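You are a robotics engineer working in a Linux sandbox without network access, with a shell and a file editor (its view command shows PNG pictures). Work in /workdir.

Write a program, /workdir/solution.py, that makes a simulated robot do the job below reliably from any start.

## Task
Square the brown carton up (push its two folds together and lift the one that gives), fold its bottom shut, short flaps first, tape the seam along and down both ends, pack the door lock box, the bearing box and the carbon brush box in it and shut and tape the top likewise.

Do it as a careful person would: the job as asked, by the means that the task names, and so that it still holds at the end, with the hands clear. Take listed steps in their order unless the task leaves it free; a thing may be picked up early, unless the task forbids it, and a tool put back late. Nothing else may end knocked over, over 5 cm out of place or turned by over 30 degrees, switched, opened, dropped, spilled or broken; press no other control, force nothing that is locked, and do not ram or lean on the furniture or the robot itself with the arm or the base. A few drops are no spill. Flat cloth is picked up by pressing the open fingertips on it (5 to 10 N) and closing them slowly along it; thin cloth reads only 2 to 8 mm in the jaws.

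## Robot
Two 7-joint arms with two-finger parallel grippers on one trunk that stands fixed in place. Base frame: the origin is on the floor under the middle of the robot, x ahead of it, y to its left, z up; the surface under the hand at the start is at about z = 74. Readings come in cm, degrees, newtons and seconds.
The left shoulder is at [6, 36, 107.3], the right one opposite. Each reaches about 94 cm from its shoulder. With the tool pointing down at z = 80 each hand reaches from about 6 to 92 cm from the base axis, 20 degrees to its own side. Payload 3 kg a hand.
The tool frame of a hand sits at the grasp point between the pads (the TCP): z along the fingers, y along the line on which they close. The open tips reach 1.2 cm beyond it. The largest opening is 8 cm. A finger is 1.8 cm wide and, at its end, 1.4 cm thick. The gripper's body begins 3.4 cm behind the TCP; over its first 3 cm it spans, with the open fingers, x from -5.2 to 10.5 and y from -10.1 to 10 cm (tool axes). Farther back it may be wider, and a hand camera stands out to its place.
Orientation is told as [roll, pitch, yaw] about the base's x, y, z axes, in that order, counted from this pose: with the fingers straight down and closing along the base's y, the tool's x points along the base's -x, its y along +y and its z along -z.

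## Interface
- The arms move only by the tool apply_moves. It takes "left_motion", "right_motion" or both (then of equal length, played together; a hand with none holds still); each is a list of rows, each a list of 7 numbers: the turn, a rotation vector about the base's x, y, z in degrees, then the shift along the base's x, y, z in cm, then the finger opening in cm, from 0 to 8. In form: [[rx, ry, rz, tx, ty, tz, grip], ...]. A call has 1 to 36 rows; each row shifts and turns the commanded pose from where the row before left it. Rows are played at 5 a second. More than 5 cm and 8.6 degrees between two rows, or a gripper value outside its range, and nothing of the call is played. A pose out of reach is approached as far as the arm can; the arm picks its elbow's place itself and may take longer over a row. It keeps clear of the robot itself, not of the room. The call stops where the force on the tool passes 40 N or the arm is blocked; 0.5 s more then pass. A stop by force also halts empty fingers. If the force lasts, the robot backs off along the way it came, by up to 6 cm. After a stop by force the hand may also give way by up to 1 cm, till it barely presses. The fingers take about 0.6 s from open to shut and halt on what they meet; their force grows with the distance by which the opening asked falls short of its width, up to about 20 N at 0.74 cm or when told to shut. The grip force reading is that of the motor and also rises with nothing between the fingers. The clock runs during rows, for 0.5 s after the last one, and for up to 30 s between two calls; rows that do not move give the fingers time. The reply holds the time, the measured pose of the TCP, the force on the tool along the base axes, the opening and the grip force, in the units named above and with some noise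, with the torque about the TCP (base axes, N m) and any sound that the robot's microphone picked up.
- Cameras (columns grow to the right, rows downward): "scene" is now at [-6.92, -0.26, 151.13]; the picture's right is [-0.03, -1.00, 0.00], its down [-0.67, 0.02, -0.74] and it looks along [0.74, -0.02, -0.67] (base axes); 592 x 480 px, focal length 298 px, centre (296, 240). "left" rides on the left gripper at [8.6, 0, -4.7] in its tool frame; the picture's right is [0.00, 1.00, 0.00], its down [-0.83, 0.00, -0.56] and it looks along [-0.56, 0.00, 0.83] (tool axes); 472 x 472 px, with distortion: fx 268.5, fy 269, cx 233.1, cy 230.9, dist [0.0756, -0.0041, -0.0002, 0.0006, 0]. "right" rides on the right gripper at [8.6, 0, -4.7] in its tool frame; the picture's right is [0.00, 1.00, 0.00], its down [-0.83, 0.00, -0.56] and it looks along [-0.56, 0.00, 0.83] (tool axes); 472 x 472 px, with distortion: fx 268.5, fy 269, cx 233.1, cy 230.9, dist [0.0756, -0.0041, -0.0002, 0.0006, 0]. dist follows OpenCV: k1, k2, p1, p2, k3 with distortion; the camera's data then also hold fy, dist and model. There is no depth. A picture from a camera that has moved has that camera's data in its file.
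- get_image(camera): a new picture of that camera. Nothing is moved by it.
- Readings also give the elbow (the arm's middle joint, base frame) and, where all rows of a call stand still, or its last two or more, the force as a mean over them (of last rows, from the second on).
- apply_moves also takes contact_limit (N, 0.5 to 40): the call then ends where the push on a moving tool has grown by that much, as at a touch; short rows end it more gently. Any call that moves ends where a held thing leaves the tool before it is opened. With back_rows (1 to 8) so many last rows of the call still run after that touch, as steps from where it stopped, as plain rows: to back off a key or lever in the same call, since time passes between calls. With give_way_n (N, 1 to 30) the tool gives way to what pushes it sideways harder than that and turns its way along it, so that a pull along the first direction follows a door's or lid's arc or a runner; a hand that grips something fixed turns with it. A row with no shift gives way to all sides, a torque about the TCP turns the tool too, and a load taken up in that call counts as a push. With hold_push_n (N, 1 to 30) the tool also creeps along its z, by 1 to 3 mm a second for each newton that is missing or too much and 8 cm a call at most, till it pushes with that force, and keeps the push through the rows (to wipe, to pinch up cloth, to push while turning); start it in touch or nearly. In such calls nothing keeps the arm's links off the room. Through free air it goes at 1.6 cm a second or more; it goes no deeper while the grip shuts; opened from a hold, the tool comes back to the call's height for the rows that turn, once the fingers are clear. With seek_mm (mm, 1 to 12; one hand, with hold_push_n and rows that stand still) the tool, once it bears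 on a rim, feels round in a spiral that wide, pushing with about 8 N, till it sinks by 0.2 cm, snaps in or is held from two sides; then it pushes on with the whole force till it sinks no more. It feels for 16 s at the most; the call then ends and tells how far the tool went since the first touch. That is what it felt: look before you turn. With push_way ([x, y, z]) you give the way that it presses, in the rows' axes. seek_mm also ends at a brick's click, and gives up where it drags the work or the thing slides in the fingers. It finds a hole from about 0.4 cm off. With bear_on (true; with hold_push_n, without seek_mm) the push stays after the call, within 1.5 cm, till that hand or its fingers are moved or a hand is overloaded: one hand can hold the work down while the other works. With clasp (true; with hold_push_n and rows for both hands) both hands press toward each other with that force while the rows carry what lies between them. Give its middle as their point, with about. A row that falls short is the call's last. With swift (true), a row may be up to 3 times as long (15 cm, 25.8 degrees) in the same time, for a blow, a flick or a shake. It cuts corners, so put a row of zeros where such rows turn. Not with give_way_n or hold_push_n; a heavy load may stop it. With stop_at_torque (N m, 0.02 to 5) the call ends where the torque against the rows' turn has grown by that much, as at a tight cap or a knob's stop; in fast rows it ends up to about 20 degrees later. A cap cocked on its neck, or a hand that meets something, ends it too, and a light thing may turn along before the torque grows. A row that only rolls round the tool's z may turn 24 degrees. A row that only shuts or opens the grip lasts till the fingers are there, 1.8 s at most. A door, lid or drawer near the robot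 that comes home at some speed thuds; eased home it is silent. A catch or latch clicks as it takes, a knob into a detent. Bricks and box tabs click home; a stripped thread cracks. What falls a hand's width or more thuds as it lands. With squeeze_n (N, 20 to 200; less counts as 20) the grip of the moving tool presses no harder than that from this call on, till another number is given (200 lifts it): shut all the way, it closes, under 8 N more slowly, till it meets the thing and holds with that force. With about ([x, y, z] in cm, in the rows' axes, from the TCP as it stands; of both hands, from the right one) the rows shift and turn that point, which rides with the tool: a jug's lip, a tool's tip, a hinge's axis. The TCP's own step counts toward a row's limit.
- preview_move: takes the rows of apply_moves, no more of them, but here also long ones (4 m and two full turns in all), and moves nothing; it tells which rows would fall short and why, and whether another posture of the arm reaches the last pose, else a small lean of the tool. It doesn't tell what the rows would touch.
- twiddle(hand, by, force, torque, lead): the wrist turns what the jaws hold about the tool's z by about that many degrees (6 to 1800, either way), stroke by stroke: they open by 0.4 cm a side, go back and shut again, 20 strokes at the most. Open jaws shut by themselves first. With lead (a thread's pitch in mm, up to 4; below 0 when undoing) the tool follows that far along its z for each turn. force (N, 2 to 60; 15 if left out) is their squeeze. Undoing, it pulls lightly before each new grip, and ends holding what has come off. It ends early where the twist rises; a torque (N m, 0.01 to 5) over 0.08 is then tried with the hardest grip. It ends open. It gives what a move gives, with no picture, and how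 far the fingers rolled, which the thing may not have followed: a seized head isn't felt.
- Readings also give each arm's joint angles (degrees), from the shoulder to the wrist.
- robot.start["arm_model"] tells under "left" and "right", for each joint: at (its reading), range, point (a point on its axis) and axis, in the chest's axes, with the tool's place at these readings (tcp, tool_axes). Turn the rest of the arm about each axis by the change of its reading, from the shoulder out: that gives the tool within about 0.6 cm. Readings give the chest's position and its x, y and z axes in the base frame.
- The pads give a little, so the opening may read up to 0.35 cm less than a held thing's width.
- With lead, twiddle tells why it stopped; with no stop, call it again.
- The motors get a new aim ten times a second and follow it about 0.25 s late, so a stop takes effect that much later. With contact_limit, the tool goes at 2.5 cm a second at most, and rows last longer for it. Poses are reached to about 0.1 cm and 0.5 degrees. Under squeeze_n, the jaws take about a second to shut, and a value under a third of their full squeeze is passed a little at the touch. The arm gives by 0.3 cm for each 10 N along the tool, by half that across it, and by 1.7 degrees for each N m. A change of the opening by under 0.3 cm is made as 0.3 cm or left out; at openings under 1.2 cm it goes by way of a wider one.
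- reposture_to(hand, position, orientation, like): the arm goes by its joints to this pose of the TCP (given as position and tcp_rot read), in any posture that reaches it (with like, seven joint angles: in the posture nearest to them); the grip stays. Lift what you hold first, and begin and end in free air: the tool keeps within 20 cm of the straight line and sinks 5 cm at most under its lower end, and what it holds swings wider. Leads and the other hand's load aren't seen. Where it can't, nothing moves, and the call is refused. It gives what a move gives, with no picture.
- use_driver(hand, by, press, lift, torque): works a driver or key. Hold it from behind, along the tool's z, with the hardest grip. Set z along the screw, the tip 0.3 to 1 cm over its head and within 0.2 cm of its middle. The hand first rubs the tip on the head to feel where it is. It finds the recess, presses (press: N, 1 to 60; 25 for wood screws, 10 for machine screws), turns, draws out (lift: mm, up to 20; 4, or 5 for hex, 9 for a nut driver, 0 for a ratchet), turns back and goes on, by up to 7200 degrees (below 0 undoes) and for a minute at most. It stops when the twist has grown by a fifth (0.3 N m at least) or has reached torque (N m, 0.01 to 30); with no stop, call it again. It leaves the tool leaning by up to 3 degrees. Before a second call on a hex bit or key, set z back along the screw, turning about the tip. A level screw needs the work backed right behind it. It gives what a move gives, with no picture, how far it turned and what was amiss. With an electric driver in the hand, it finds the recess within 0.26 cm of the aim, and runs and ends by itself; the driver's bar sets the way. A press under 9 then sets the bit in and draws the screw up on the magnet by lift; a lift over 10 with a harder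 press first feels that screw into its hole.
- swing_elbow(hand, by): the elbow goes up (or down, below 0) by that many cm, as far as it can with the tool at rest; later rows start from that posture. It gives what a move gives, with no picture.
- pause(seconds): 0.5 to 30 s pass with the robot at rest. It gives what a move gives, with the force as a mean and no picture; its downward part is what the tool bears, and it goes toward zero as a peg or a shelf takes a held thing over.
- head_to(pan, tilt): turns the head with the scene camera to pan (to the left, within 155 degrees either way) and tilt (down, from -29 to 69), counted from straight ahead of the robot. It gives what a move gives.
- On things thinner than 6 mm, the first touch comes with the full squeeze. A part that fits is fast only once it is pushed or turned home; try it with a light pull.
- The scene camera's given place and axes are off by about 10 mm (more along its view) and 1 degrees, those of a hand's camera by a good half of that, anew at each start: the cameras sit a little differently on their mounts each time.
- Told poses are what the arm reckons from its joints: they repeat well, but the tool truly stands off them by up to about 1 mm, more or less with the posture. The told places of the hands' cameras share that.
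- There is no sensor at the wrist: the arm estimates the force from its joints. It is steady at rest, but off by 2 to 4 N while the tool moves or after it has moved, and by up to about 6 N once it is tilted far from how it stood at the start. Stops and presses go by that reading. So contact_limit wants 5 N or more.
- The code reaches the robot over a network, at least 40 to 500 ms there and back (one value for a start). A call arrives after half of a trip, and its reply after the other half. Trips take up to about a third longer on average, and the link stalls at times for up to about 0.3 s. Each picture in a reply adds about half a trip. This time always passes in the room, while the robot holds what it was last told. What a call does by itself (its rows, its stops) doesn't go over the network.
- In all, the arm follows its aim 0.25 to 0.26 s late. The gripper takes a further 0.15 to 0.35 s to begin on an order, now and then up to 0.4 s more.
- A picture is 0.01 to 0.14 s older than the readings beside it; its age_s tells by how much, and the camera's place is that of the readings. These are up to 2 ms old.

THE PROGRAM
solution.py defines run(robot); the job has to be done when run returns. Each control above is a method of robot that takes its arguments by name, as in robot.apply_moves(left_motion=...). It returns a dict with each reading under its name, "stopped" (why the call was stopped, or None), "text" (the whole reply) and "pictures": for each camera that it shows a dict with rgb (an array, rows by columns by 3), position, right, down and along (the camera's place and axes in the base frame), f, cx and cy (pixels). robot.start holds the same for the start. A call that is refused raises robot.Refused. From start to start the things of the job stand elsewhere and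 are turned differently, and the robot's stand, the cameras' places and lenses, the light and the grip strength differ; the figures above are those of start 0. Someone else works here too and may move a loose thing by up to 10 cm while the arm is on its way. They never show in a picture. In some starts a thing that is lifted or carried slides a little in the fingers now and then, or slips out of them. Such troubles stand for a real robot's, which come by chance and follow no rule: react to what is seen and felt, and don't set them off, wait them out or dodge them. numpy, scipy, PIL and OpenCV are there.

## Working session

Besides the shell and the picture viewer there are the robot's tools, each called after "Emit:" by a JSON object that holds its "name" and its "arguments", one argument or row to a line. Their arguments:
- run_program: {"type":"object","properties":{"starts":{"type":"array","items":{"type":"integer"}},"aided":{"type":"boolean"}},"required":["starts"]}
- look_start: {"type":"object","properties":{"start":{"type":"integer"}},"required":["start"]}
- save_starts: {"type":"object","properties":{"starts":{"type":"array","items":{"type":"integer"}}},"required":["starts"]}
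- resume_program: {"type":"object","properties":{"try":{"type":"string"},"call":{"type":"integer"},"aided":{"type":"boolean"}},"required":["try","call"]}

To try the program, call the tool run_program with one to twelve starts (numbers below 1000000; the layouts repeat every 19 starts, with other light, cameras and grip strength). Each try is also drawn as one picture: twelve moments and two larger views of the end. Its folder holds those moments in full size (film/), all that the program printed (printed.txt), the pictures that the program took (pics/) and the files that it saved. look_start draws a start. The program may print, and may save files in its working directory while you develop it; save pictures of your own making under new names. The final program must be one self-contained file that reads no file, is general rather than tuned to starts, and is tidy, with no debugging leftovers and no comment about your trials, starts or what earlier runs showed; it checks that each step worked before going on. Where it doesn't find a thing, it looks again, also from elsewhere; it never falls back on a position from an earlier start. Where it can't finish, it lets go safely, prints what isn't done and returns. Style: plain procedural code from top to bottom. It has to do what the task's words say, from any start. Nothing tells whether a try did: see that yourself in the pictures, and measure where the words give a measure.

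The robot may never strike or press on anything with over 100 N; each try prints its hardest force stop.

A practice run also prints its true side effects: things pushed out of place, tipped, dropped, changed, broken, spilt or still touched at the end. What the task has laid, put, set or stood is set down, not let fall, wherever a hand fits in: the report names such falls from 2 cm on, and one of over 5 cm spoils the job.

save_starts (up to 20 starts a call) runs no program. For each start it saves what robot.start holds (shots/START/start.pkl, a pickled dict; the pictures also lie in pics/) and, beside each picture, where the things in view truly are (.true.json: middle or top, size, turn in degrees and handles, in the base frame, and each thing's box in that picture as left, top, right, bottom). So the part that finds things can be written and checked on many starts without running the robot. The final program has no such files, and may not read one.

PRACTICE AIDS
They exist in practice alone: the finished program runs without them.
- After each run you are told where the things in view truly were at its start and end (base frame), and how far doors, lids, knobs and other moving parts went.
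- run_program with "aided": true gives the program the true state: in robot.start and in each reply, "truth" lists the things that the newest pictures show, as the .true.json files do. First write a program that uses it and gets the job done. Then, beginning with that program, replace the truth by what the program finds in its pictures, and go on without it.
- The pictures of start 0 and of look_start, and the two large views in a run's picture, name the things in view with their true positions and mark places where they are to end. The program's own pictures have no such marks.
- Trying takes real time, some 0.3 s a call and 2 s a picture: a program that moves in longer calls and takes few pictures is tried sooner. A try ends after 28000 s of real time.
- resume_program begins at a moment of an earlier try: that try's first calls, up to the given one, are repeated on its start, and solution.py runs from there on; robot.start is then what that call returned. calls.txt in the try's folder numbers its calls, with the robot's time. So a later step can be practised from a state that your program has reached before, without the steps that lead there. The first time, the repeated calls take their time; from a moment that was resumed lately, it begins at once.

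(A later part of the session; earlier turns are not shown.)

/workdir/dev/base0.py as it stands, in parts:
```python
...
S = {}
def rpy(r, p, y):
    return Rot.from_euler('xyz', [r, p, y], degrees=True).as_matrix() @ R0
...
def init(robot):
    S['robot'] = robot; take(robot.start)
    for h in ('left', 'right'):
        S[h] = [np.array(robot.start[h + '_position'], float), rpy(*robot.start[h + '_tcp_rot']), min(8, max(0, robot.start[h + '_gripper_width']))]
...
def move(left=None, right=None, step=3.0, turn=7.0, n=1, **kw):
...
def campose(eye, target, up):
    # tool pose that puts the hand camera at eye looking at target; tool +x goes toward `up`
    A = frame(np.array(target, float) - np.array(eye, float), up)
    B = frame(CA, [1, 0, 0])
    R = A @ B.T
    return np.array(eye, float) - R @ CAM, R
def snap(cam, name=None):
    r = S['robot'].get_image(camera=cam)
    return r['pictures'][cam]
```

```bash
cd /workdir; ls -R runs/002_start0; cat runs/002_start0/calls.txt; head -30 runs/002_start0/printed.txt
cat > dev/mont.py <<'EOF'
import sys
from PIL import Image, ImageDraw
# usage: mont.py out cols scale files...
out,cols,sc=sys.argv[1],int(sys.argv[2]),float(sys.argv[3])
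fs=sys.argv[4:]
ims=[Image.open(f).convert('RGB') for f in fs]
ims=[i.resize((int(i.width*sc),int(i.height*sc)),Image.LANCZOS) for i in ims]
w=max(i.width for i in ims);h=max(i.height for i in ims)
W=Image.new('RGB',(w*cols,h*((len(ims)+cols-1)//cols)))
for k,i in enumerate(ims):
    ImageDraw.Draw(i).text((3,3),'/'.join(fs[k].split('/')[-3::2]),fill=(255,255,0))
    W.paste(i,((k%cols)*w,(k//cols)*h))
W.save(out)
EOF
```

```text
runs/002_start0:
calls.txt
film
film.png
pics
printed.txt
solution.py

runs/002_start0/film:
00_0s.png
01_6s.png
02_6s.png
03_12s.png
04_18s.png
05_18s.png
06_27s.png
07_27s.png
08_36s.png
09_36s.png
10_36s.png
11_36s.png

runs/002_start0/pics:
000_left.json
000_left.png
000_right.json
000_right.png
000_scene.json
000_scene.png
003_right.json
003_right.png
006_right.json
006_right.png
008_right.json
008_right.png
012_right.json
012_right.png
014_right.json
014_right.png
017_right.json
017_right.png
019_right.json
019_right.png
022_right.json
022_right.png
024_right.json
024_right.png
027_scene.json
027_scene.png
1 1.3 s apply_moves
2 3.7 s apply_moves
3 3.9 s get_image
4 5.7 s apply_moves
5 5.8 s get_image
6 8.5 s apply_moves
7 8.6 s get_image
8 11.8 s apply_moves
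9 14.8 s apply_moves
10 14.9 s get_image
11 15.8 s apply_moves
12 15.9 s get_image
13 17.6 s apply_moves
14 17.7 s get_image
15 21.2 s apply_moves
16 21.3 s get_image
17 27.2 s apply_moves
18 27.3 s get_image
19 30.9 s apply_moves
20 31.1 s get_image
21 35.9 s apply_moves
22 36.0 s get_image
dict_keys(['stopped', 'text', 'time', 'left_position', 'left_tcp_rot', 'left_wrist_force', 'left_moment', 'left_gripper_width', 'left_grip_force', 'left_joint angles', 'left_elbow', 'right_position', 'right_tcp_rot', 'right_wrist_force', 'right_moment', 'right_gripper_width', 'right_grip_force', 'right_joint angles', 'right_elbow', "right joints allow a turn about the tool's z of", 'chest position', 'chest axes', 'head pan, tilt', 'truth', 'pictures'])
time: 1.3
left_position: [42.2, 57.27, 106.93]
left_tcp_rot: [0.0, 0.0, 0.0]
left_wrist_force: [-0.5, -0.7, 0.3]
left_moment: [-0.01, 0.0, 0.08]
left_gripper_width: 8.0
left_grip_force: 0.1
left_joint angles: [-30.5, -22.0, 0.1, 142.0, 0.0, 60.0, -30.5]
left_elbow: [2.41, 33.9, 139.71]
right_position: [57.04, -33.97, 105.95]
right_tcp_rot: [0.0, 0.0, 0.0]
right_wrist_force: [0.6, -0.5, -1.3]
right_moment: [0.14, 0.04, -0.01]
right_gripper_width: 8.0
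right_grip_force: 0.1
right_joint angles: [1.8, -5.5, 0.5, 126.8, 0.0, 58.7, 2.3]
right_elbow: [11.2, -35.8, 139.51]
right joints allow a turn about the tool's z of: [110.0, -210.0]
chest position: [-0.01, -0.0, 107.3]
chest axes: [[1.0, 0.0, 0.0], [0.0, 1.0, 0.0], [0.0, 0.0, 1.0]]
head pan, tilt: [-1.6, 41.9]
[]
9, 139.71]
right_position: [79.76, -24.94, 107.36]
right_tcp_rot: [-0.1, -24.6, 0.0]
right_wrist_force: [0.1, -1.6, -0.4]
right_moment: [0.18, -0.04, 0.17]
right_gripper_width: 8.0
right_grip_force: 0.0
```

```bash
cd /workdir; P=runs/002_start0/pics; python3 -c "
from PIL import Image
for n in ['003','006','008']:
    Image.open('$P/'+n+'_right.png').rotate(180).resize((944,944),Image.LANCZOS).save('/tmp/s'+n+'.png')
"; python3 dev/mont.py /tmp/m.png 2 1 /tmp/s006.png /tmp/s008.png;  python3 dev/mont.py /tmp/m2.png 3 1.4 $P/012_right.png $P/014_right.png $P/017_right.png $P/019_right.png $P/022_right.png $P/024_right.png
```

```text
(no output)
```

View /tmp/m.png

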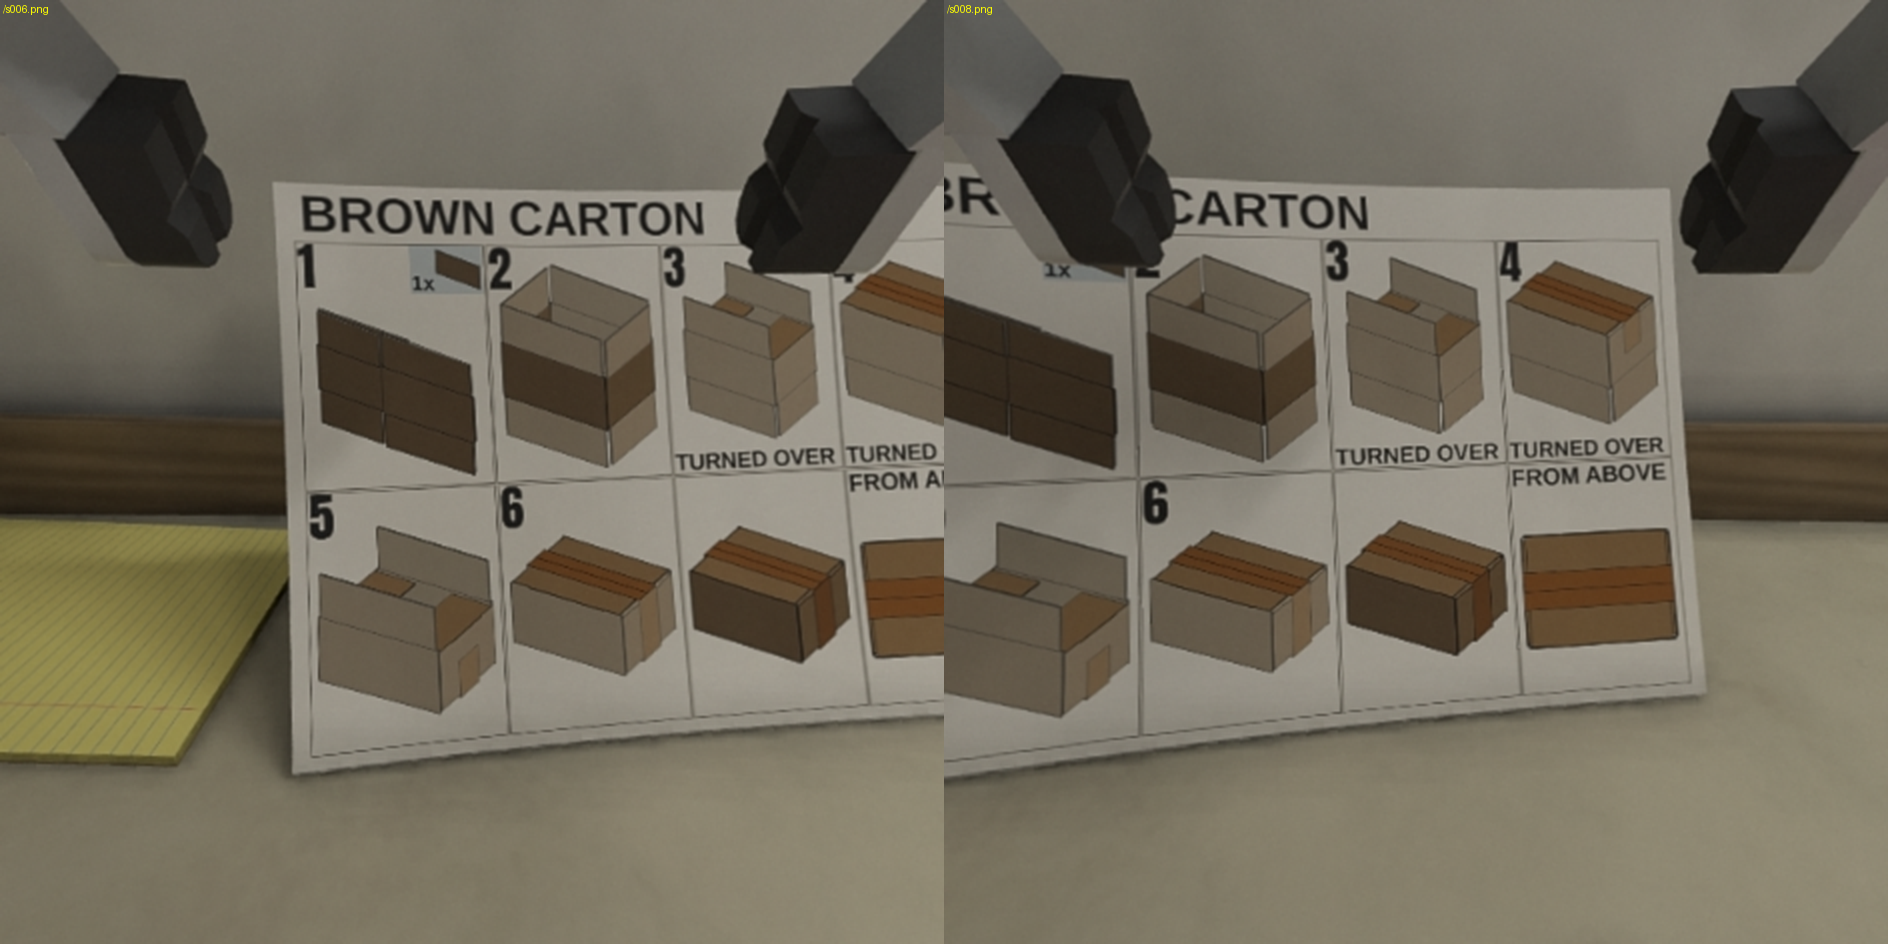

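View /tmp/m2.png

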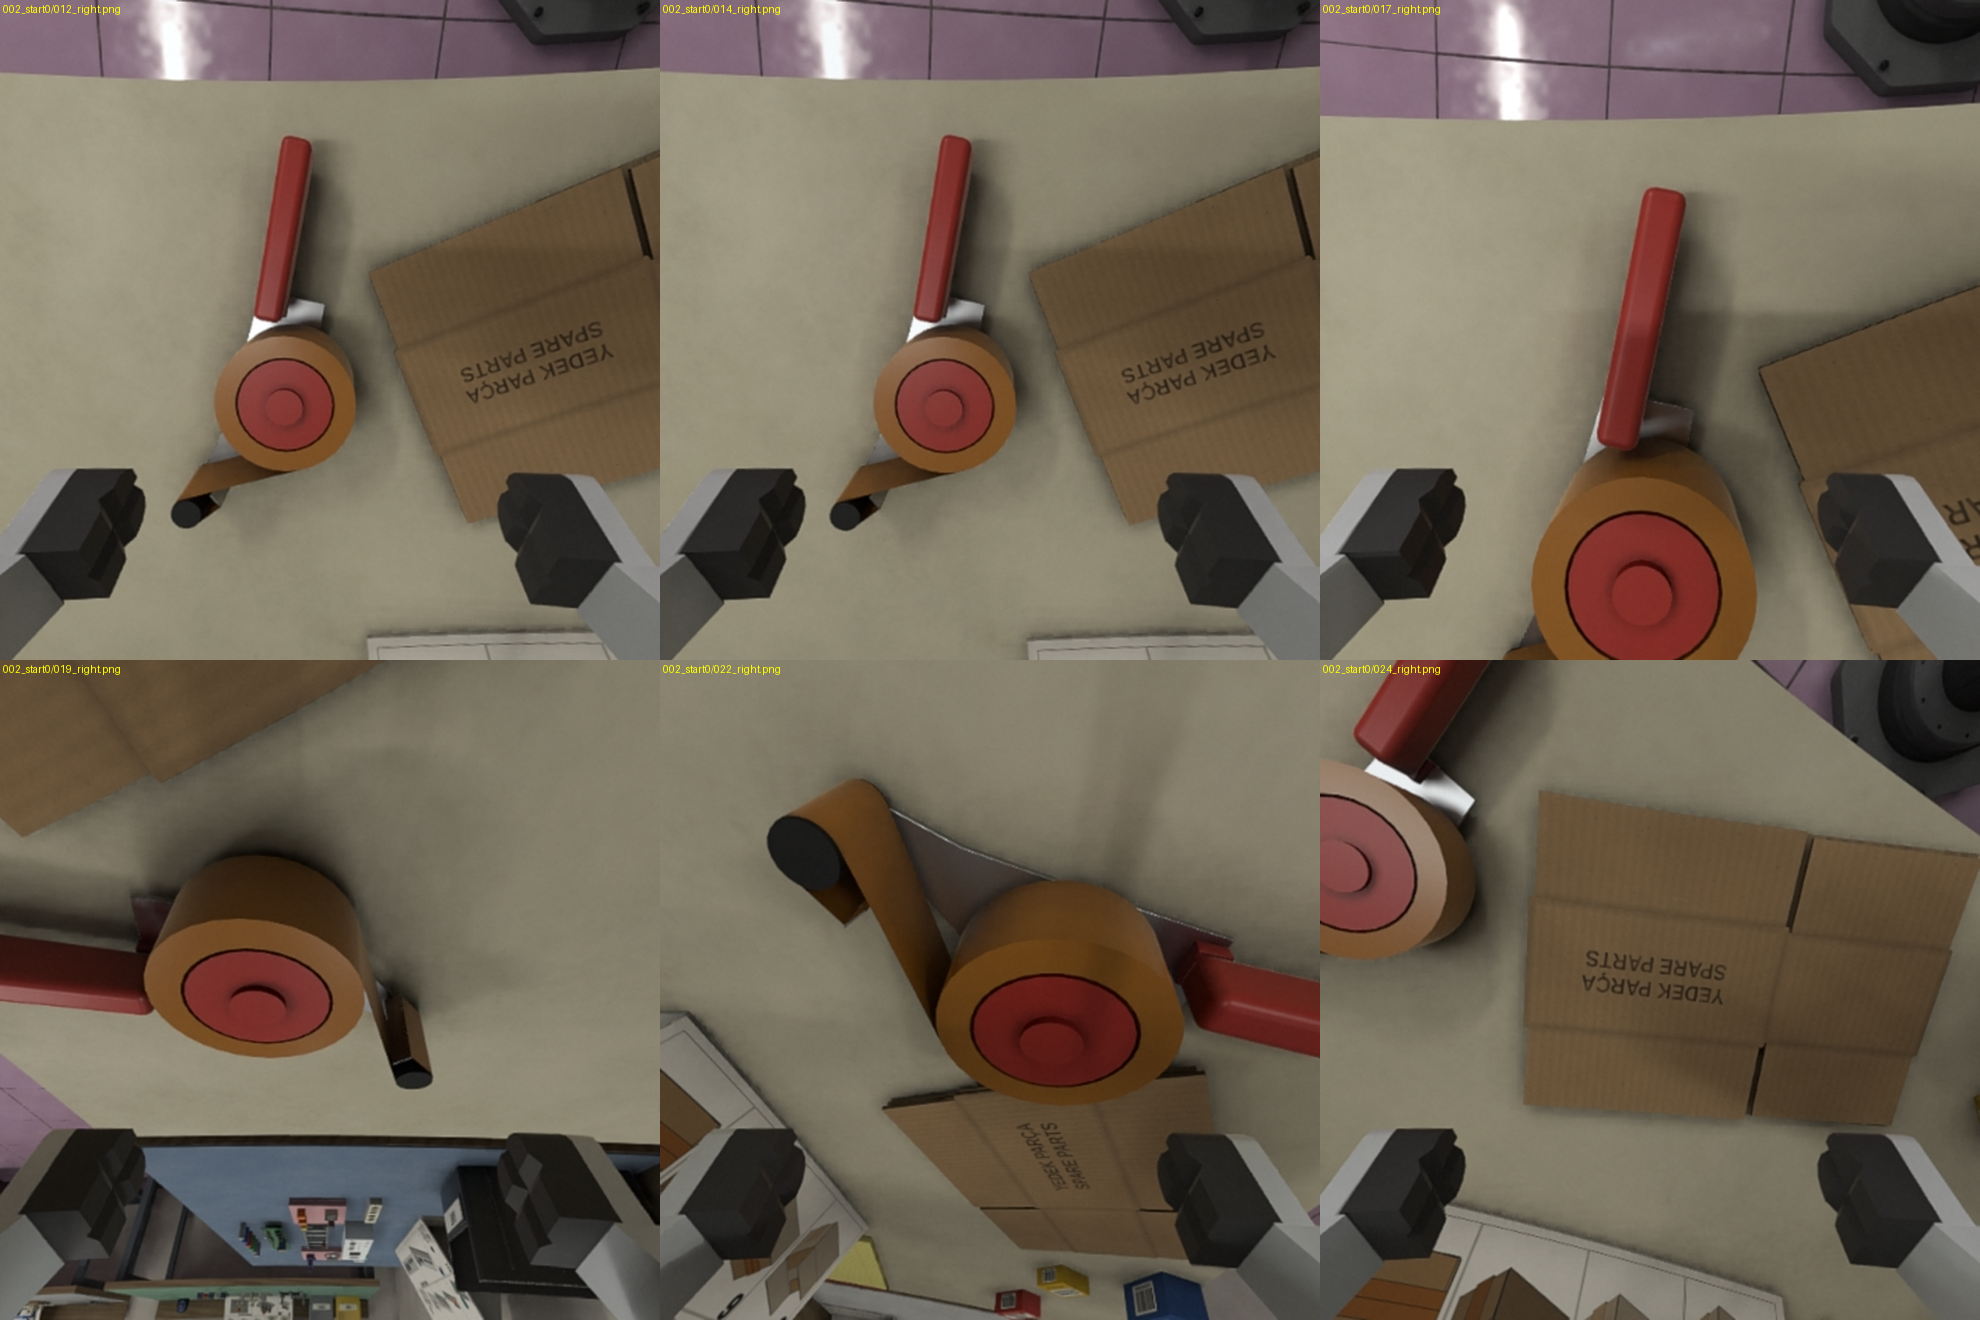

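View /workdir/runs/002_start0/film.png

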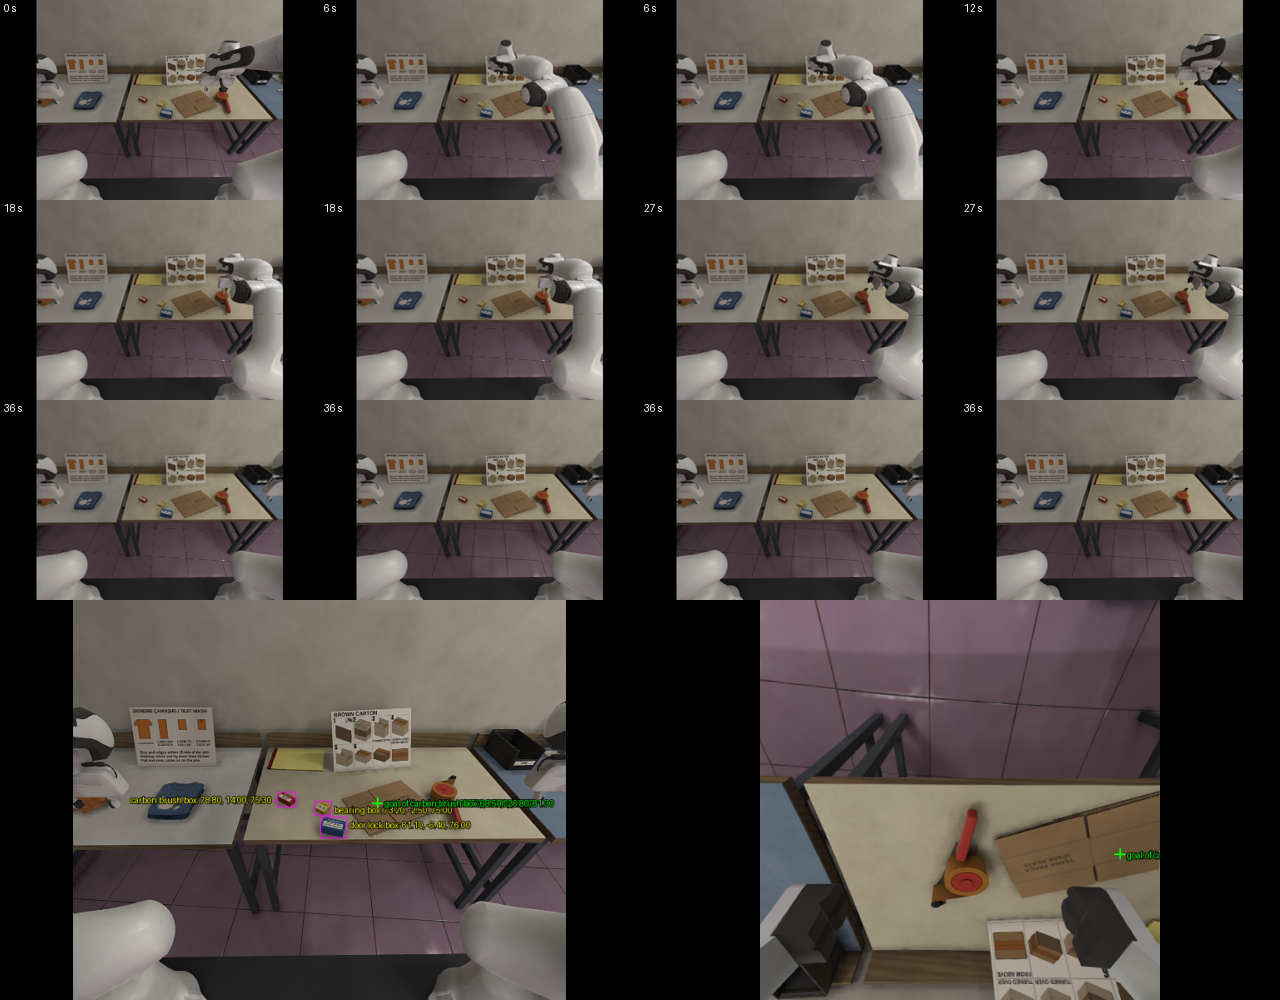

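```bash
cd /workdir; cat > dev/kin.py <<'EOF'
import numpy as np, pickle
from scipy.spatial.transform import Rotation as Rot
_m = pickle.load(open('/workdir/shots/0/start.pkl','rb'))['arm_model']
CH = np.array([0,0,107.3])
def rod(a,t):
    K=np.array([[0,-a[2],a[1]],[a[2],0,-a[0]],[-a[1],a[0],0]])
    return np.eye(3)+np.sin(t)*K+(1-np.cos(t))*K@K
def fk(h,q,full=False):
    m=_m[h]; R=np.eye(3); t=np.zeros(3); P=[];A=[]
    for i in range(7):
        a=np.array(m['axis'][i]);a=a/np.linalg.norm(a);p=np.array(m['point'][i])
        P.append(R@p+t+CH);A.append(R@a)
        Ri=rod(a,np.radians(q[i]-m['at'][i]))
        t=t+R@(p-Ri@p);R=R@Ri
    tcp=R@np.array(m['tcp'])+t+CH; T=R@np.array(m['tool_axes']).T
    return (tcp,T,np.array(P),np.array(A)) if full else (tcp,T)
def ik(h,p,R,q0=None,it=100,rest=None):
    m=_m[h];lo,hi=np.array(m['range']).T
    q=np.array(m['at'] if q0 is None else q0,float)
    for k in range(it):
        tcp,T,P,A=fk(h,q,True)
        e=np.r_[(p-tcp)/20,Rot.from_matrix(R@T.T).as_rotvec()]
        if np.linalg.norm(e)<1e-3: break
        J=np.vstack([np.cross(A,tcp-P).T/20,A.T])
        mid=(lo+hi)/2; w=np.clip(np.minimum(q-lo,hi-q)/25,0.05,1)
        Jw=J*w
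        dq=w*(Jw.T@np.linalg.solve(Jw@Jw.T+2e-3*np.eye(6),e))
        dq=np.degrees(dq);dq*=min(1,12/np.abs(dq).max())
        q=np.clip(q+dq,lo+1,hi-1)
    tcp,T=fk(h,q)
    return q,np.linalg.norm(p-tcp),np.degrees(np.linalg.norm(Rot.from_matrix(R@T.T).as_rotvec()))
EOF
cat dev/base0.py - > solution.py <<'EOF'
def run(robot):
    init(robot)
    move(right=([60,-50,108],rpy(0,0,90)))
    move(right=([62,-56,104],rpy(0,0,170)))
    for eye,tg,up in [((80,-59,108),(80,-59,76),(1,-0.1,0)),((88,-63,96),(88,-63,76),(1,-0.1,0)),((89,-63,92),(89,-63.5,76),(1,-0.1,0)),((66,-58,98),(66,-58,76),(1,-0.1,0))]:
        r = move(right=campose(eye,tg,up))
        print(r['right_joint angles'])
        snap('right')
    move(right=([66,-58,98],rpy(0,0,90)))
    move(right=([66,-58,98],rpy(0,0,-11)))
    move(right=([69.5,-58.5,84],None,6))
    move(right=([69.5,-58.5,76.9],None,6),step=1.5)
    r=move(right=(None,None,0),n=6)
    print(r['right_gripper_width'],r['right_grip_force'])
    snap('right')
    r=move(right=(None,None,0),n=6,squeeze_n=200)
    print(r['right_gripper_width'],r['right_grip_force'])
    r=move(right=(None,None,0),n=6,squeeze_n=70)
    print(r['right_gripper_width'],r['right_grip_force'])
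    r=move(right=([69.5,-58.5,95],None,0),step=1.5)
    print(r['text'])
    snap('right')
    print([t for t in r['truth'] if 'gun' in t['name']] if isinstance(r['truth'],list) else r['truth'])
EOF
```

```text
(no output)
```

Emit:
{"name": "run_program", "arguments": {
  "starts": [0],
  "aided": true
}}

```text
start 0: the program ran to its end; ended at 34 s after 20 calls; force stops 0; side effects: wc gun is still touched; picture: runs/003_start0/film.png
truly, at the start (base frame, cm): brown carton middle [72.6, -25.1, 74.2], turned -67.0 degrees; door lock box middle [61.1, -6.4, 76.0], turned 73.0 degrees; brown carton inside top [68.5, -26.8, 81.3], turned -67.0 degrees; bearing box middle [73.2, -2.5, 75.0], turned 52.0 degrees; carbon brush box middle [78.8, 14.0, 75.3], turned 53.0 degrees; brown carton left bottom flap middle [63.9, -25.5, 74.8], turned to 0.0 degrees (shut 90.0, open 0.0); brown carton front bottom flap middle [64.7, -28.4, 74.2], turned to 0.0 degrees (shut 90.0, open 0.0); brown carton back bottom flap middle [70.1, -41.3, 75.1], turned to 0.0 degrees (shut 90.0, open 0.0); brown carton left wall middle [71.5, -22.3, 74.8], turned to 2.0 degrees (shut 90.0, open 0.0); brown carton back wall middle [78.1, -37.9, 75.1], turned to 178.0 degrees (shut 90.0, open 0.0); brown carton left top flap middle [79.1, -19.1, 74.8], turned to 0.0 degrees (shut 90.0, open 0.0); brown carton front top flap middle [80.6, -21.7, 74.2], turned to 0.0 degrees (shut 90.0, open 0.0); brown carton back top flap middle [86.0, -34.6, 75.1], turned to 0.0 degrees (shut 90.0, open 0.0); red tape gun middle [76.8, -58.2, 76.9], turned -11.0 degrees
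truly, at the end (base frame, cm): door lock box middle [61.1, -6.4, 76.0], turned 73.0 degrees; brown carton inside top [68.5, -26.8, 81.3], turned -67.0 degrees; bearing box middle [73.2, -2.5, 75.0], turned 52.0 degrees; carbon brush box middle [78.8, 14.0, 75.3], turned 53.0 degrees; red tape gun middle [74.9, -57.7, 90.1], turned -11.0 degrees; brown carton right bottom flap middle [71.7, -43.9, 74.4], turned to -0.0 degrees (shut 90.0, open 0.0); brown carton back bottom flap middle [70.1, -41.3, 75.1], turned to 0.0 degrees (shut 90.0, open 0.0); brown carton back wall middle [78.1, -37.9, 75.1], turned to 178.0 degrees (shut 90.0, open 0.0); brown carton back top flap middle [86.0, -34.6, 75.1], turned to 0.0 degrees (shut 90.0, open 0.0); brown carton front bottom flap middle [64.7, -28.4, 74.2], turned to 0.0 degrees (shut 90.0, open 0.0); brown carton left bottom flap middle [63.9, -25.5, 74.8], turned to 0.0 degrees (shut 90.0, open 0.0); brown carton left wall middle [71.5, -22.3, 74.8], turned to 2.0 degrees (shut 90.0, open 0.0)
truly, parts that move: brown carton left bottom flap turns from 90 (shut) to 0 (open) degrees: 0 at the start, 0 to 0 on the way, 0 at the end; brown carton front bottom flap turns from 90 (shut) to 0 (open) degrees: 0 at the start, 0 to 0 on the way, 0 at the end; brown carton back bottom flap turns from 90 (shut) to 0 (open) degrees: 0 at the start, 0 to 0 on the way, 0 at the end; brown carton left wall turns from 90 (shut) to 0 (open) degrees: 2 at the start, 2 to 2 on the way, 2 at the end; brown carton back wall turns from 90 (shut) to 0 (open) degrees: 178 at the start, 178 to 178 on the way, 178 at the end; brown carton left top flap turns from 90 (shut) to 0 (open) degrees: 0 at the start, 0 to 0 on the way, 0 at the end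; brown carton front top flap turns from 90 (shut) to 0 (open) degrees: 0 at the start, 0 to 0 on the way, 0 at the end; brown carton back top flap turns from 90 (shut) to 0 (open) degrees: 0 at the start, 0 to 0 on the way, 0 at the end
[-24.5, 25.5, 7.7, 107.8, 16.1, 14.0, -207.2]
[-33.6, 53.3, 17.6, 82.2, -9.7, 13.6, -192.3]
[-30.9, 59.6, 14.9, 76.4, -11.6, 12.0, -191.2]
[-54.5, 23.7, 28.2, 136.6, -19.0, -9.7, -185.9]
2.21 20.6
2.21 20.1
2.21 20.2
time: 33.4
left_position: [42.23, 57.25, 106.92]
left_tcp_rot: [0.0, 0.0, 0.0]
left_wrist_force: [-0.2, 1.4, 1.6]
left_moment: [-0.2, 0.05, 0.07]
left_gripper_width: 8.0
left_grip_force: 0.1
left_joint angles: [-30.5, -22.0, 0.0, 142.0, 0.0, 60.0, -30.5]
left_elbow: [2.41, 33.9, 139.71]
right_position: [69.38, -58.37, 94.94]
right_tcp_rot: [0.0, 0.1, -11.0]
right_wrist_force: [0.8, -0.2, -5.4]
right_moment: [0.0, 0.45, -0.09]
right_gripper_width: 2.21
right_grip_force: 20.2
right_joint angles: [-7.0, 29.2, -14.4, 96.8, 8.4, 55.1, -13.5]
right_elbow: [27.99, -40.78, 130.99]
right joints allow a turn about the tool's z of: [150.0, -210.0]
chest position: [0.02, -0.02, 107.3]
chest axes: [[1.0, 0.0, -0.0003], [0.0, 1.0, 0.0002], [0.0003, -0.0002, 1.0]]
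head pan, tilt: [-1.6, 41.9]
[{'name': 'red tape gun', 'centre': [74.9, -57.7, 90.1], 'size': [30.7, 12.5, 5.8], 'yaw': -11.0, 'tilt': 42, 'foot_top_z': [77.7, 102.5], 'handles': [[67.7, -58.1, 96.3]]}]
```

```bash
cd /workdir; P=runs/003_start0/pics; python3 dev/mont.py /tmp/m2.png 3 1.4 $(ls $P/*_right.png | tail -n +2)
```

```text
(no output)
```

View /tmp/m2.png

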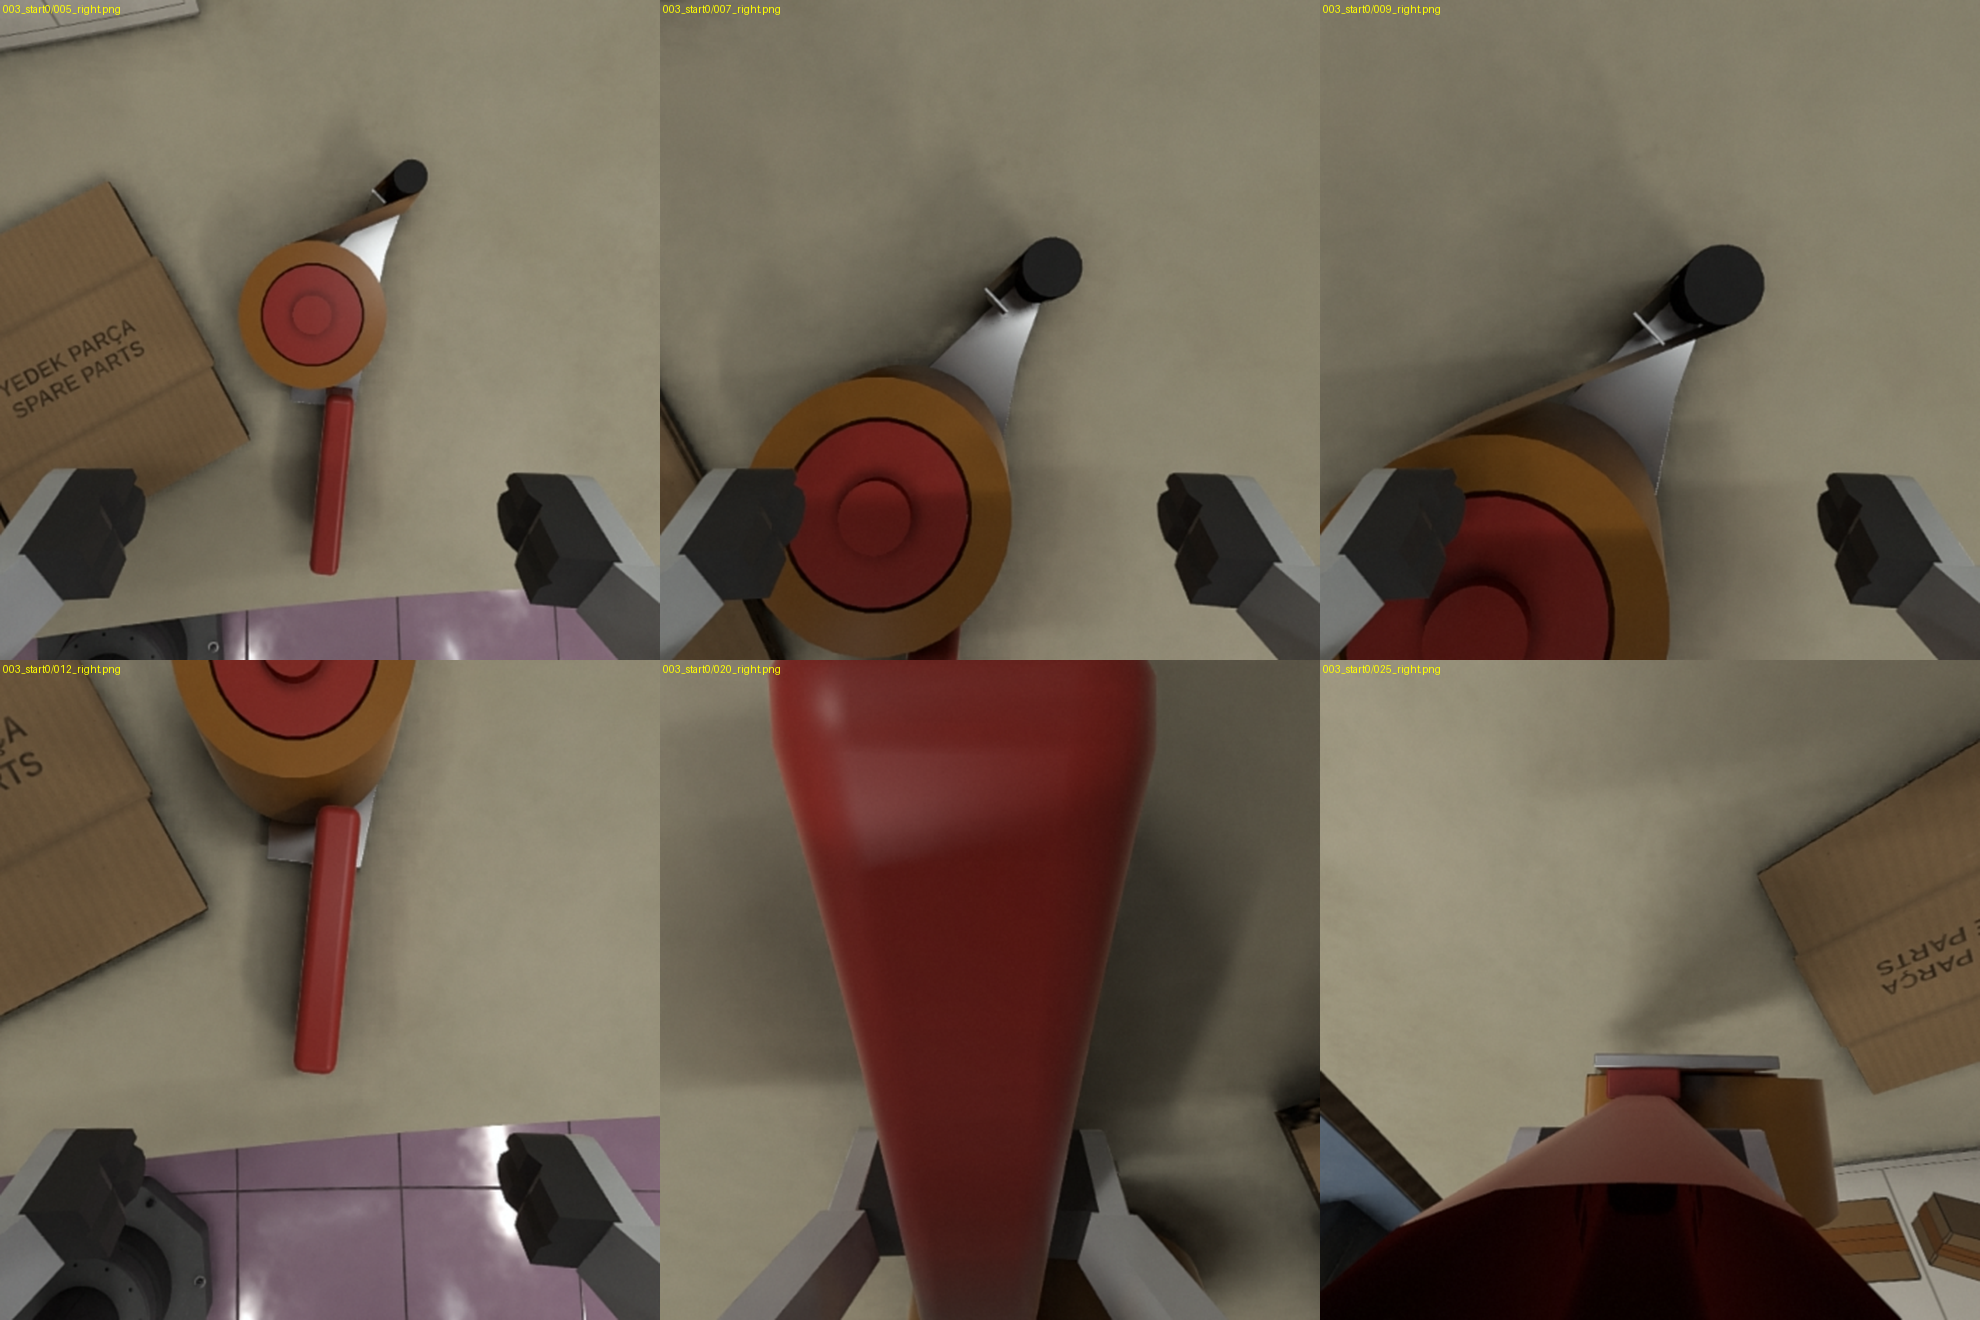

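```bash
cd /workdir; cat > dev/cam.py <<'EOF'
import json, numpy as np, cv2
from PIL import Image
def load(p):
    c=json.load(open(p.replace('.png','.json'))); c['rgb']=np.array(Image.open(p).convert('RGB')); return c
def KD(c):
    return np.array([[c['f'],0,c['cx']],[0,c.get('fy',c['f']),c['cy']],[0,0,1.]]),np.array(c.get('dist',[0]*5),float)
def ray(c,u,v):
    K,D=KD(c); x,y=cv2.undistortPoints(np.array([[[u,v]]],float),K,D)[0,0]
    d=np.array(c['along'])+x*np.array(c['right'])+y*np.array(c['down']); return np.array(c['position']),d/np.linalg.norm(d)
def onz(c,u,v,z):
    o,d=ray(c,u,v); return o+d*(z-o[2])/d[2]
def proj(c,P):
    P=np.atleast_2d(P)-np.array(c['position']); M=np.array([c['right'],c['down'],c['along']])
    K,D=KD(c); return cv2.projectPoints((P@M.T).reshape(-1,1,3),np.zeros(3),np.zeros(3),K,D)[0][:,0]
def tri(obs):
    A=np.zeros((3,3));b=np.zeros(3)
    for c,u,v in obs:
        o,d=ray(c,u,v);M=np.eye(3)-np.outer(d,d);A+=M;b+=M@o
    return np.linalg.solve(A,b)
EOF
python3 - <<'EOF'
import sys; sys.path.insert(0,'dev')
from cam import *
P='runs/003_start0/pics/'
a,b,c,d=[load(P+n+'_right.png') for n in ('005','007','009','012')]
s=1.4
def T(*o): return tri([(k,(u%660)/s,(v%660)/s) for k,u,v in o])
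rol=T((a,410.5,176),(b,1052,267),(c,1724,284.5)); print('roller',rol)
hub=T((a,312.5,315),(b,877,516)); print('hub',hub)
b1=T((a,372.5,189.5),(b,986,289),(c,1635,313)); b2=T((a,385,203),(b,1006.5,313),(c,1663.5,344)); print('blade',b1,b2)
h1=T((a,340,393),(d,339,808)); h2=T((a,324,574),(d,315,1073)); print('handle',h1,h2)
print('roller r',np.linalg.norm(onz(c,(1684%660)/s,284.5/s,rol[2])-onz(c,(1764%660)/s,284.5/s,rol[2]))/2)
print('roll r',np.linalg.norm(onz(a,239/s,315/s,hub[2])-onz(a,386/s,315/s,hub[2]))/2, np.linalg.norm(onz(a,262/s,315/s,hub[2])-onz(a,363/s,315/s,hub[2]))/2)
u=h1-h2;u[2]=0;u/=np.linalg.norm(u);print(np.degrees(np.arctan2(u[1],u[0])));v=np.array([-u[1],u[0],0])
for n,p in (('rol',rol),('hub',hub),('b1',b1),('b2',b2),('h1',h1),('h2',h2),('truth handle',np.array([67.3,-58.1,76.9]))): print(n,np.round([(p-h1)@u,(p-h1)@v,p[2]],2))
# rectified top view at roller height
for nm,k,z in (('a',a,79.4),):
    uu,vv=np.meshgrid(np.arange(-16,18,0.025),np.arange(10,-10,-0.025))
    W=h1[None,None]*[1,1,0]+uu[...,None]*u+vv[...,None]*v+[0,0,z]
    px=proj(k,W.reshape(-1,3)).reshape(*uu.shape,2).astype('float32')
    im=cv2.remap(k['rgb'],px[...,0],px[...,1],cv2.INTER_CUBIC)
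    for g in range(-16,18,2): cv2.line(im,(int((g+16)*40),0),(int((g+16)*40),10),(255,255,0)); cv2.putText(im,str(g),(int((g+16)*40),25),0,0.4,(255,255,0))
    for g in range(-10,10,2): cv2.putText(im,'- %d'%g,(0,int((10-g)*40)+4),0,0.4,(255,255,0))
    Image.fromarray(im).save('/tmp/g.png')
EOF
```

```text
roller [ 89.82682523 -65.75566571  80.67947112]
hub [ 80.68753534 -57.84238335  80.85872903]
blade [ 89.20326454 -62.98587429  80.75741159] [ 88.17471478 -63.75601855  80.67786196]
handle [ 74.50830433 -59.37039069  78.97557721] [ 61.54697332 -56.8380968   79.38854152]
roller r 1.2087543242125867
roll r 5.295446758146126 3.6438365426088386
-11.054794989000447
rol [16.26 -3.33 80.68]
hub [ 5.77  2.68 80.86]
b1 [15.12 -0.73 80.76]
b2 [14.25 -1.68 80.68]
h1 [ 0.    0.   78.98]
h2 [-13.21   0.    79.39]
truth handle [-7.32 -0.14 76.9 ]
```

View /tmp/g.png

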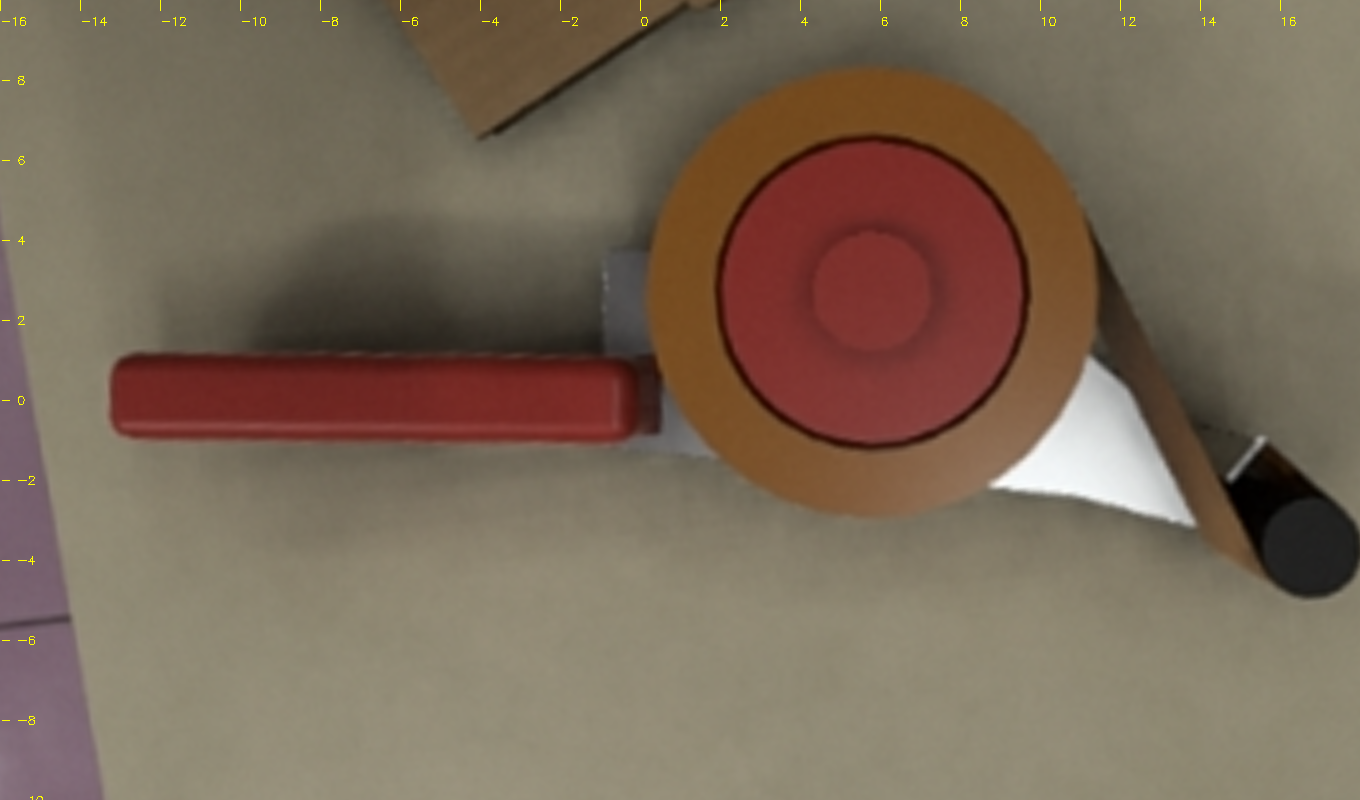

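```bash
cd /workdir; cat dev/base0.py - > solution.py <<'EOF'
def run(robot):
    init(robot)
    p=np.array([55,-12,100.])
    move(right=(p,rpy(0,0,0),0),left=([50,30,106],rpy(0,0,0)))
    move(left=campose((55,26,108),(55,-12,108),(0,0,1)))
    print(S['r']['left_joint angles'])
    snap('left')
    move(right=(p,rpy(0,0,90),8))
    snap('left')
    move(right=(p,rpy(0,0,0),8))
    move(right=(p,rpy(0,0,-90),0))
    snap('left')
    move(right=(p,rpy(0,0,0),8))
    move(right=(p+[0,0,8],rpy(90,0,0),8))
    snap('left')
    print(S['r']['right_joint angles'])
EOF
```

```text
(no output)
```

Emit:
{"name": "run_program", "arguments": {
  "starts": [13]
}}

```text
start 13: the program ran to its end; ended at 24 s after 11 calls; force stops 0; side effects: none; picture: runs/004_start13/film.png
truly, at the start (base frame, cm): brown carton middle [68.4, -7.2, 74.2], turned -89.0 degrees; door lock box middle [60.4, 18.7, 76.0], turned -15.0 degrees; brown carton inside top [64.0, -7.3, 81.3], turned -89.0 degrees; bearing box middle [76.6, 14.8, 75.0], turned 44.0 degrees; carbon brush box middle [83.6, 31.3, 75.3], turned -51.0 degrees; brown carton back bottom flap middle [60.1, -21.4, 75.1], turned to 0.0 degrees (shut 90.0, open 0.0); brown carton back wall middle [68.7, -21.2, 75.1], turned to 178.0 degrees (shut 90.0, open 0.0); brown carton back top flap middle [77.4, -21.1, 75.1], turned to 0.0 degrees (shut 90.0, open 0.0); brown carton front bottom flap middle [59.8, -7.4, 74.2], turned to 0.0 degrees (shut 90.0, open 0.0); brown carton left bottom flap middle [60.1, -4.4, 74.8], turned to 0.0 degrees (shut 90.0, open 0.0); brown carton left wall middle [68.4, -4.2, 74.8], turned to 2.0 degrees (shut 90.0, open 0.0); brown carton front top flap middle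 [77.1, -7.1, 74.2], turned to 0.0 degrees (shut 90.0, open 0.0); brown carton left top flap middle [76.6, -4.1, 74.8], turned to 0.0 degrees (shut 90.0, open 0.0); red tape gun middle [78.4, -40.1, 76.9], turned 24.0 degrees
truly, at the end (base frame, cm): door lock box middle [60.4, 18.7, 76.0], turned -15.0 degrees; brown carton inside top [64.0, -7.3, 81.3], turned -89.0 degrees; bearing box middle [76.6, 14.8, 75.0], turned 44.0 degrees; carbon brush box middle [83.6, 31.3, 75.3], turned -51.0 degrees; brown carton left bottom flap middle [60.1, -4.4, 74.8], turned to 0.0 degrees (shut 90.0, open 0.0); brown carton front bottom flap middle [59.8, -7.4, 74.2], turned to 0.0 degrees (shut 90.0, open 0.0); brown carton back bottom flap middle [60.1, -21.4, 75.1], turned to 0.0 degrees (shut 90.0, open 0.0); brown carton left wall middle [68.4, -4.2, 74.8], turned to 2.0 degrees (shut 90.0, open 0.0); brown carton back wall middle [68.7, -21.2, 75.1], turned to 178.0 degrees (shut 90.0, open 0.0); brown carton left top flap middle [76.6, -4.1, 74.8], turned to 0.0 degrees (shut 90.0, open 0.0); brown carton back top flap middle [77.4, -21.1, 75.1], turned to 0.0 degrees (shut 90.0, open 0.0)
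truly, parts that move: brown carton back bottom flap turns from 90 (shut) to 0 (open) degrees: 0 at the start, 0 to 0 on the way, 0 at the end; brown carton back wall turns from 90 (shut) to 0 (open) degrees: 178 at the start, 178 to 178 on the way, 178 at the end; brown carton back top flap turns from 90 (shut) to 0 (open) degrees: 0 at the start, 0 to 0 on the way, 0 at the end; brown carton front bottom flap turns from 90 (shut) to 0 (open) degrees: 0 at the start, 0 to 0 on the way, 0 at the end; brown carton left bottom flap turns from 90 (shut) to 0 (open) degrees: 0 at the start, 0 to 0 on the way, 0 at the end; brown carton left wall turns from 90 (shut) to 0 (open) degrees: 2 at the start, 2 to 2 on the way, 2 at the end; brown carton front top flap turns from 90 (shut) to 0 (open) degrees: 0 at the start, 0 to 0 on the way, 0 at the end; brown carton left top flap turns from 90 (shut) to 0 (open) degrees: 0 at the start, 0 to 0 on the way, 0 at the end
[-5.1, 29.9, 1.7, 127.7, 101.1, 122.0, 26.9]
[4.2, 6.2, 0.2, 132.1, 93.0, 87.0, -48.6]
```

```bash
cd /workdir; python3 - <<'EOF'
import sys,glob; sys.path.insert(0,'dev')
from cam import *
fs=sorted(glob.glob('runs/004_start13/pics/*_left.png'))[1:]
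out=[]
for i,f in enumerate(fs):
    k=load(f); s=16
    uu,vv=np.meshgrid(np.arange(-16,16,1/s),np.arange(34,-4,-1/s))
    z0=100 if i<3 else 93
    W=np.stack([55-uu,-12+0*uu+(3 if i==3 else 0),z0+vv],-1)
    px=proj(k,W.reshape(-1,3)).reshape(*uu.shape,2).astype('float32')
    im=cv2.remap(k['rgb'],px[...,0],px[...,1],cv2.INTER_CUBIC)
    for g in range(-16,16,2): cv2.line(im,(int((g+16)*s),0),(int((g+16)*s),10),(255,255,0)); cv2.putText(im,str(g),(int((g+16)*s)-5,25),0,0.35,(255,255,0))
    for g in range(-4,34,2): cv2.putText(im,'- %d'%g,(0,int((34-g)*s)+4),0,0.35,(255,255,0))
    out.append(im)
Image.fromarray(np.hstack(out)).save('/tmp/g.png')
EOF
```

```text
(no output)
```

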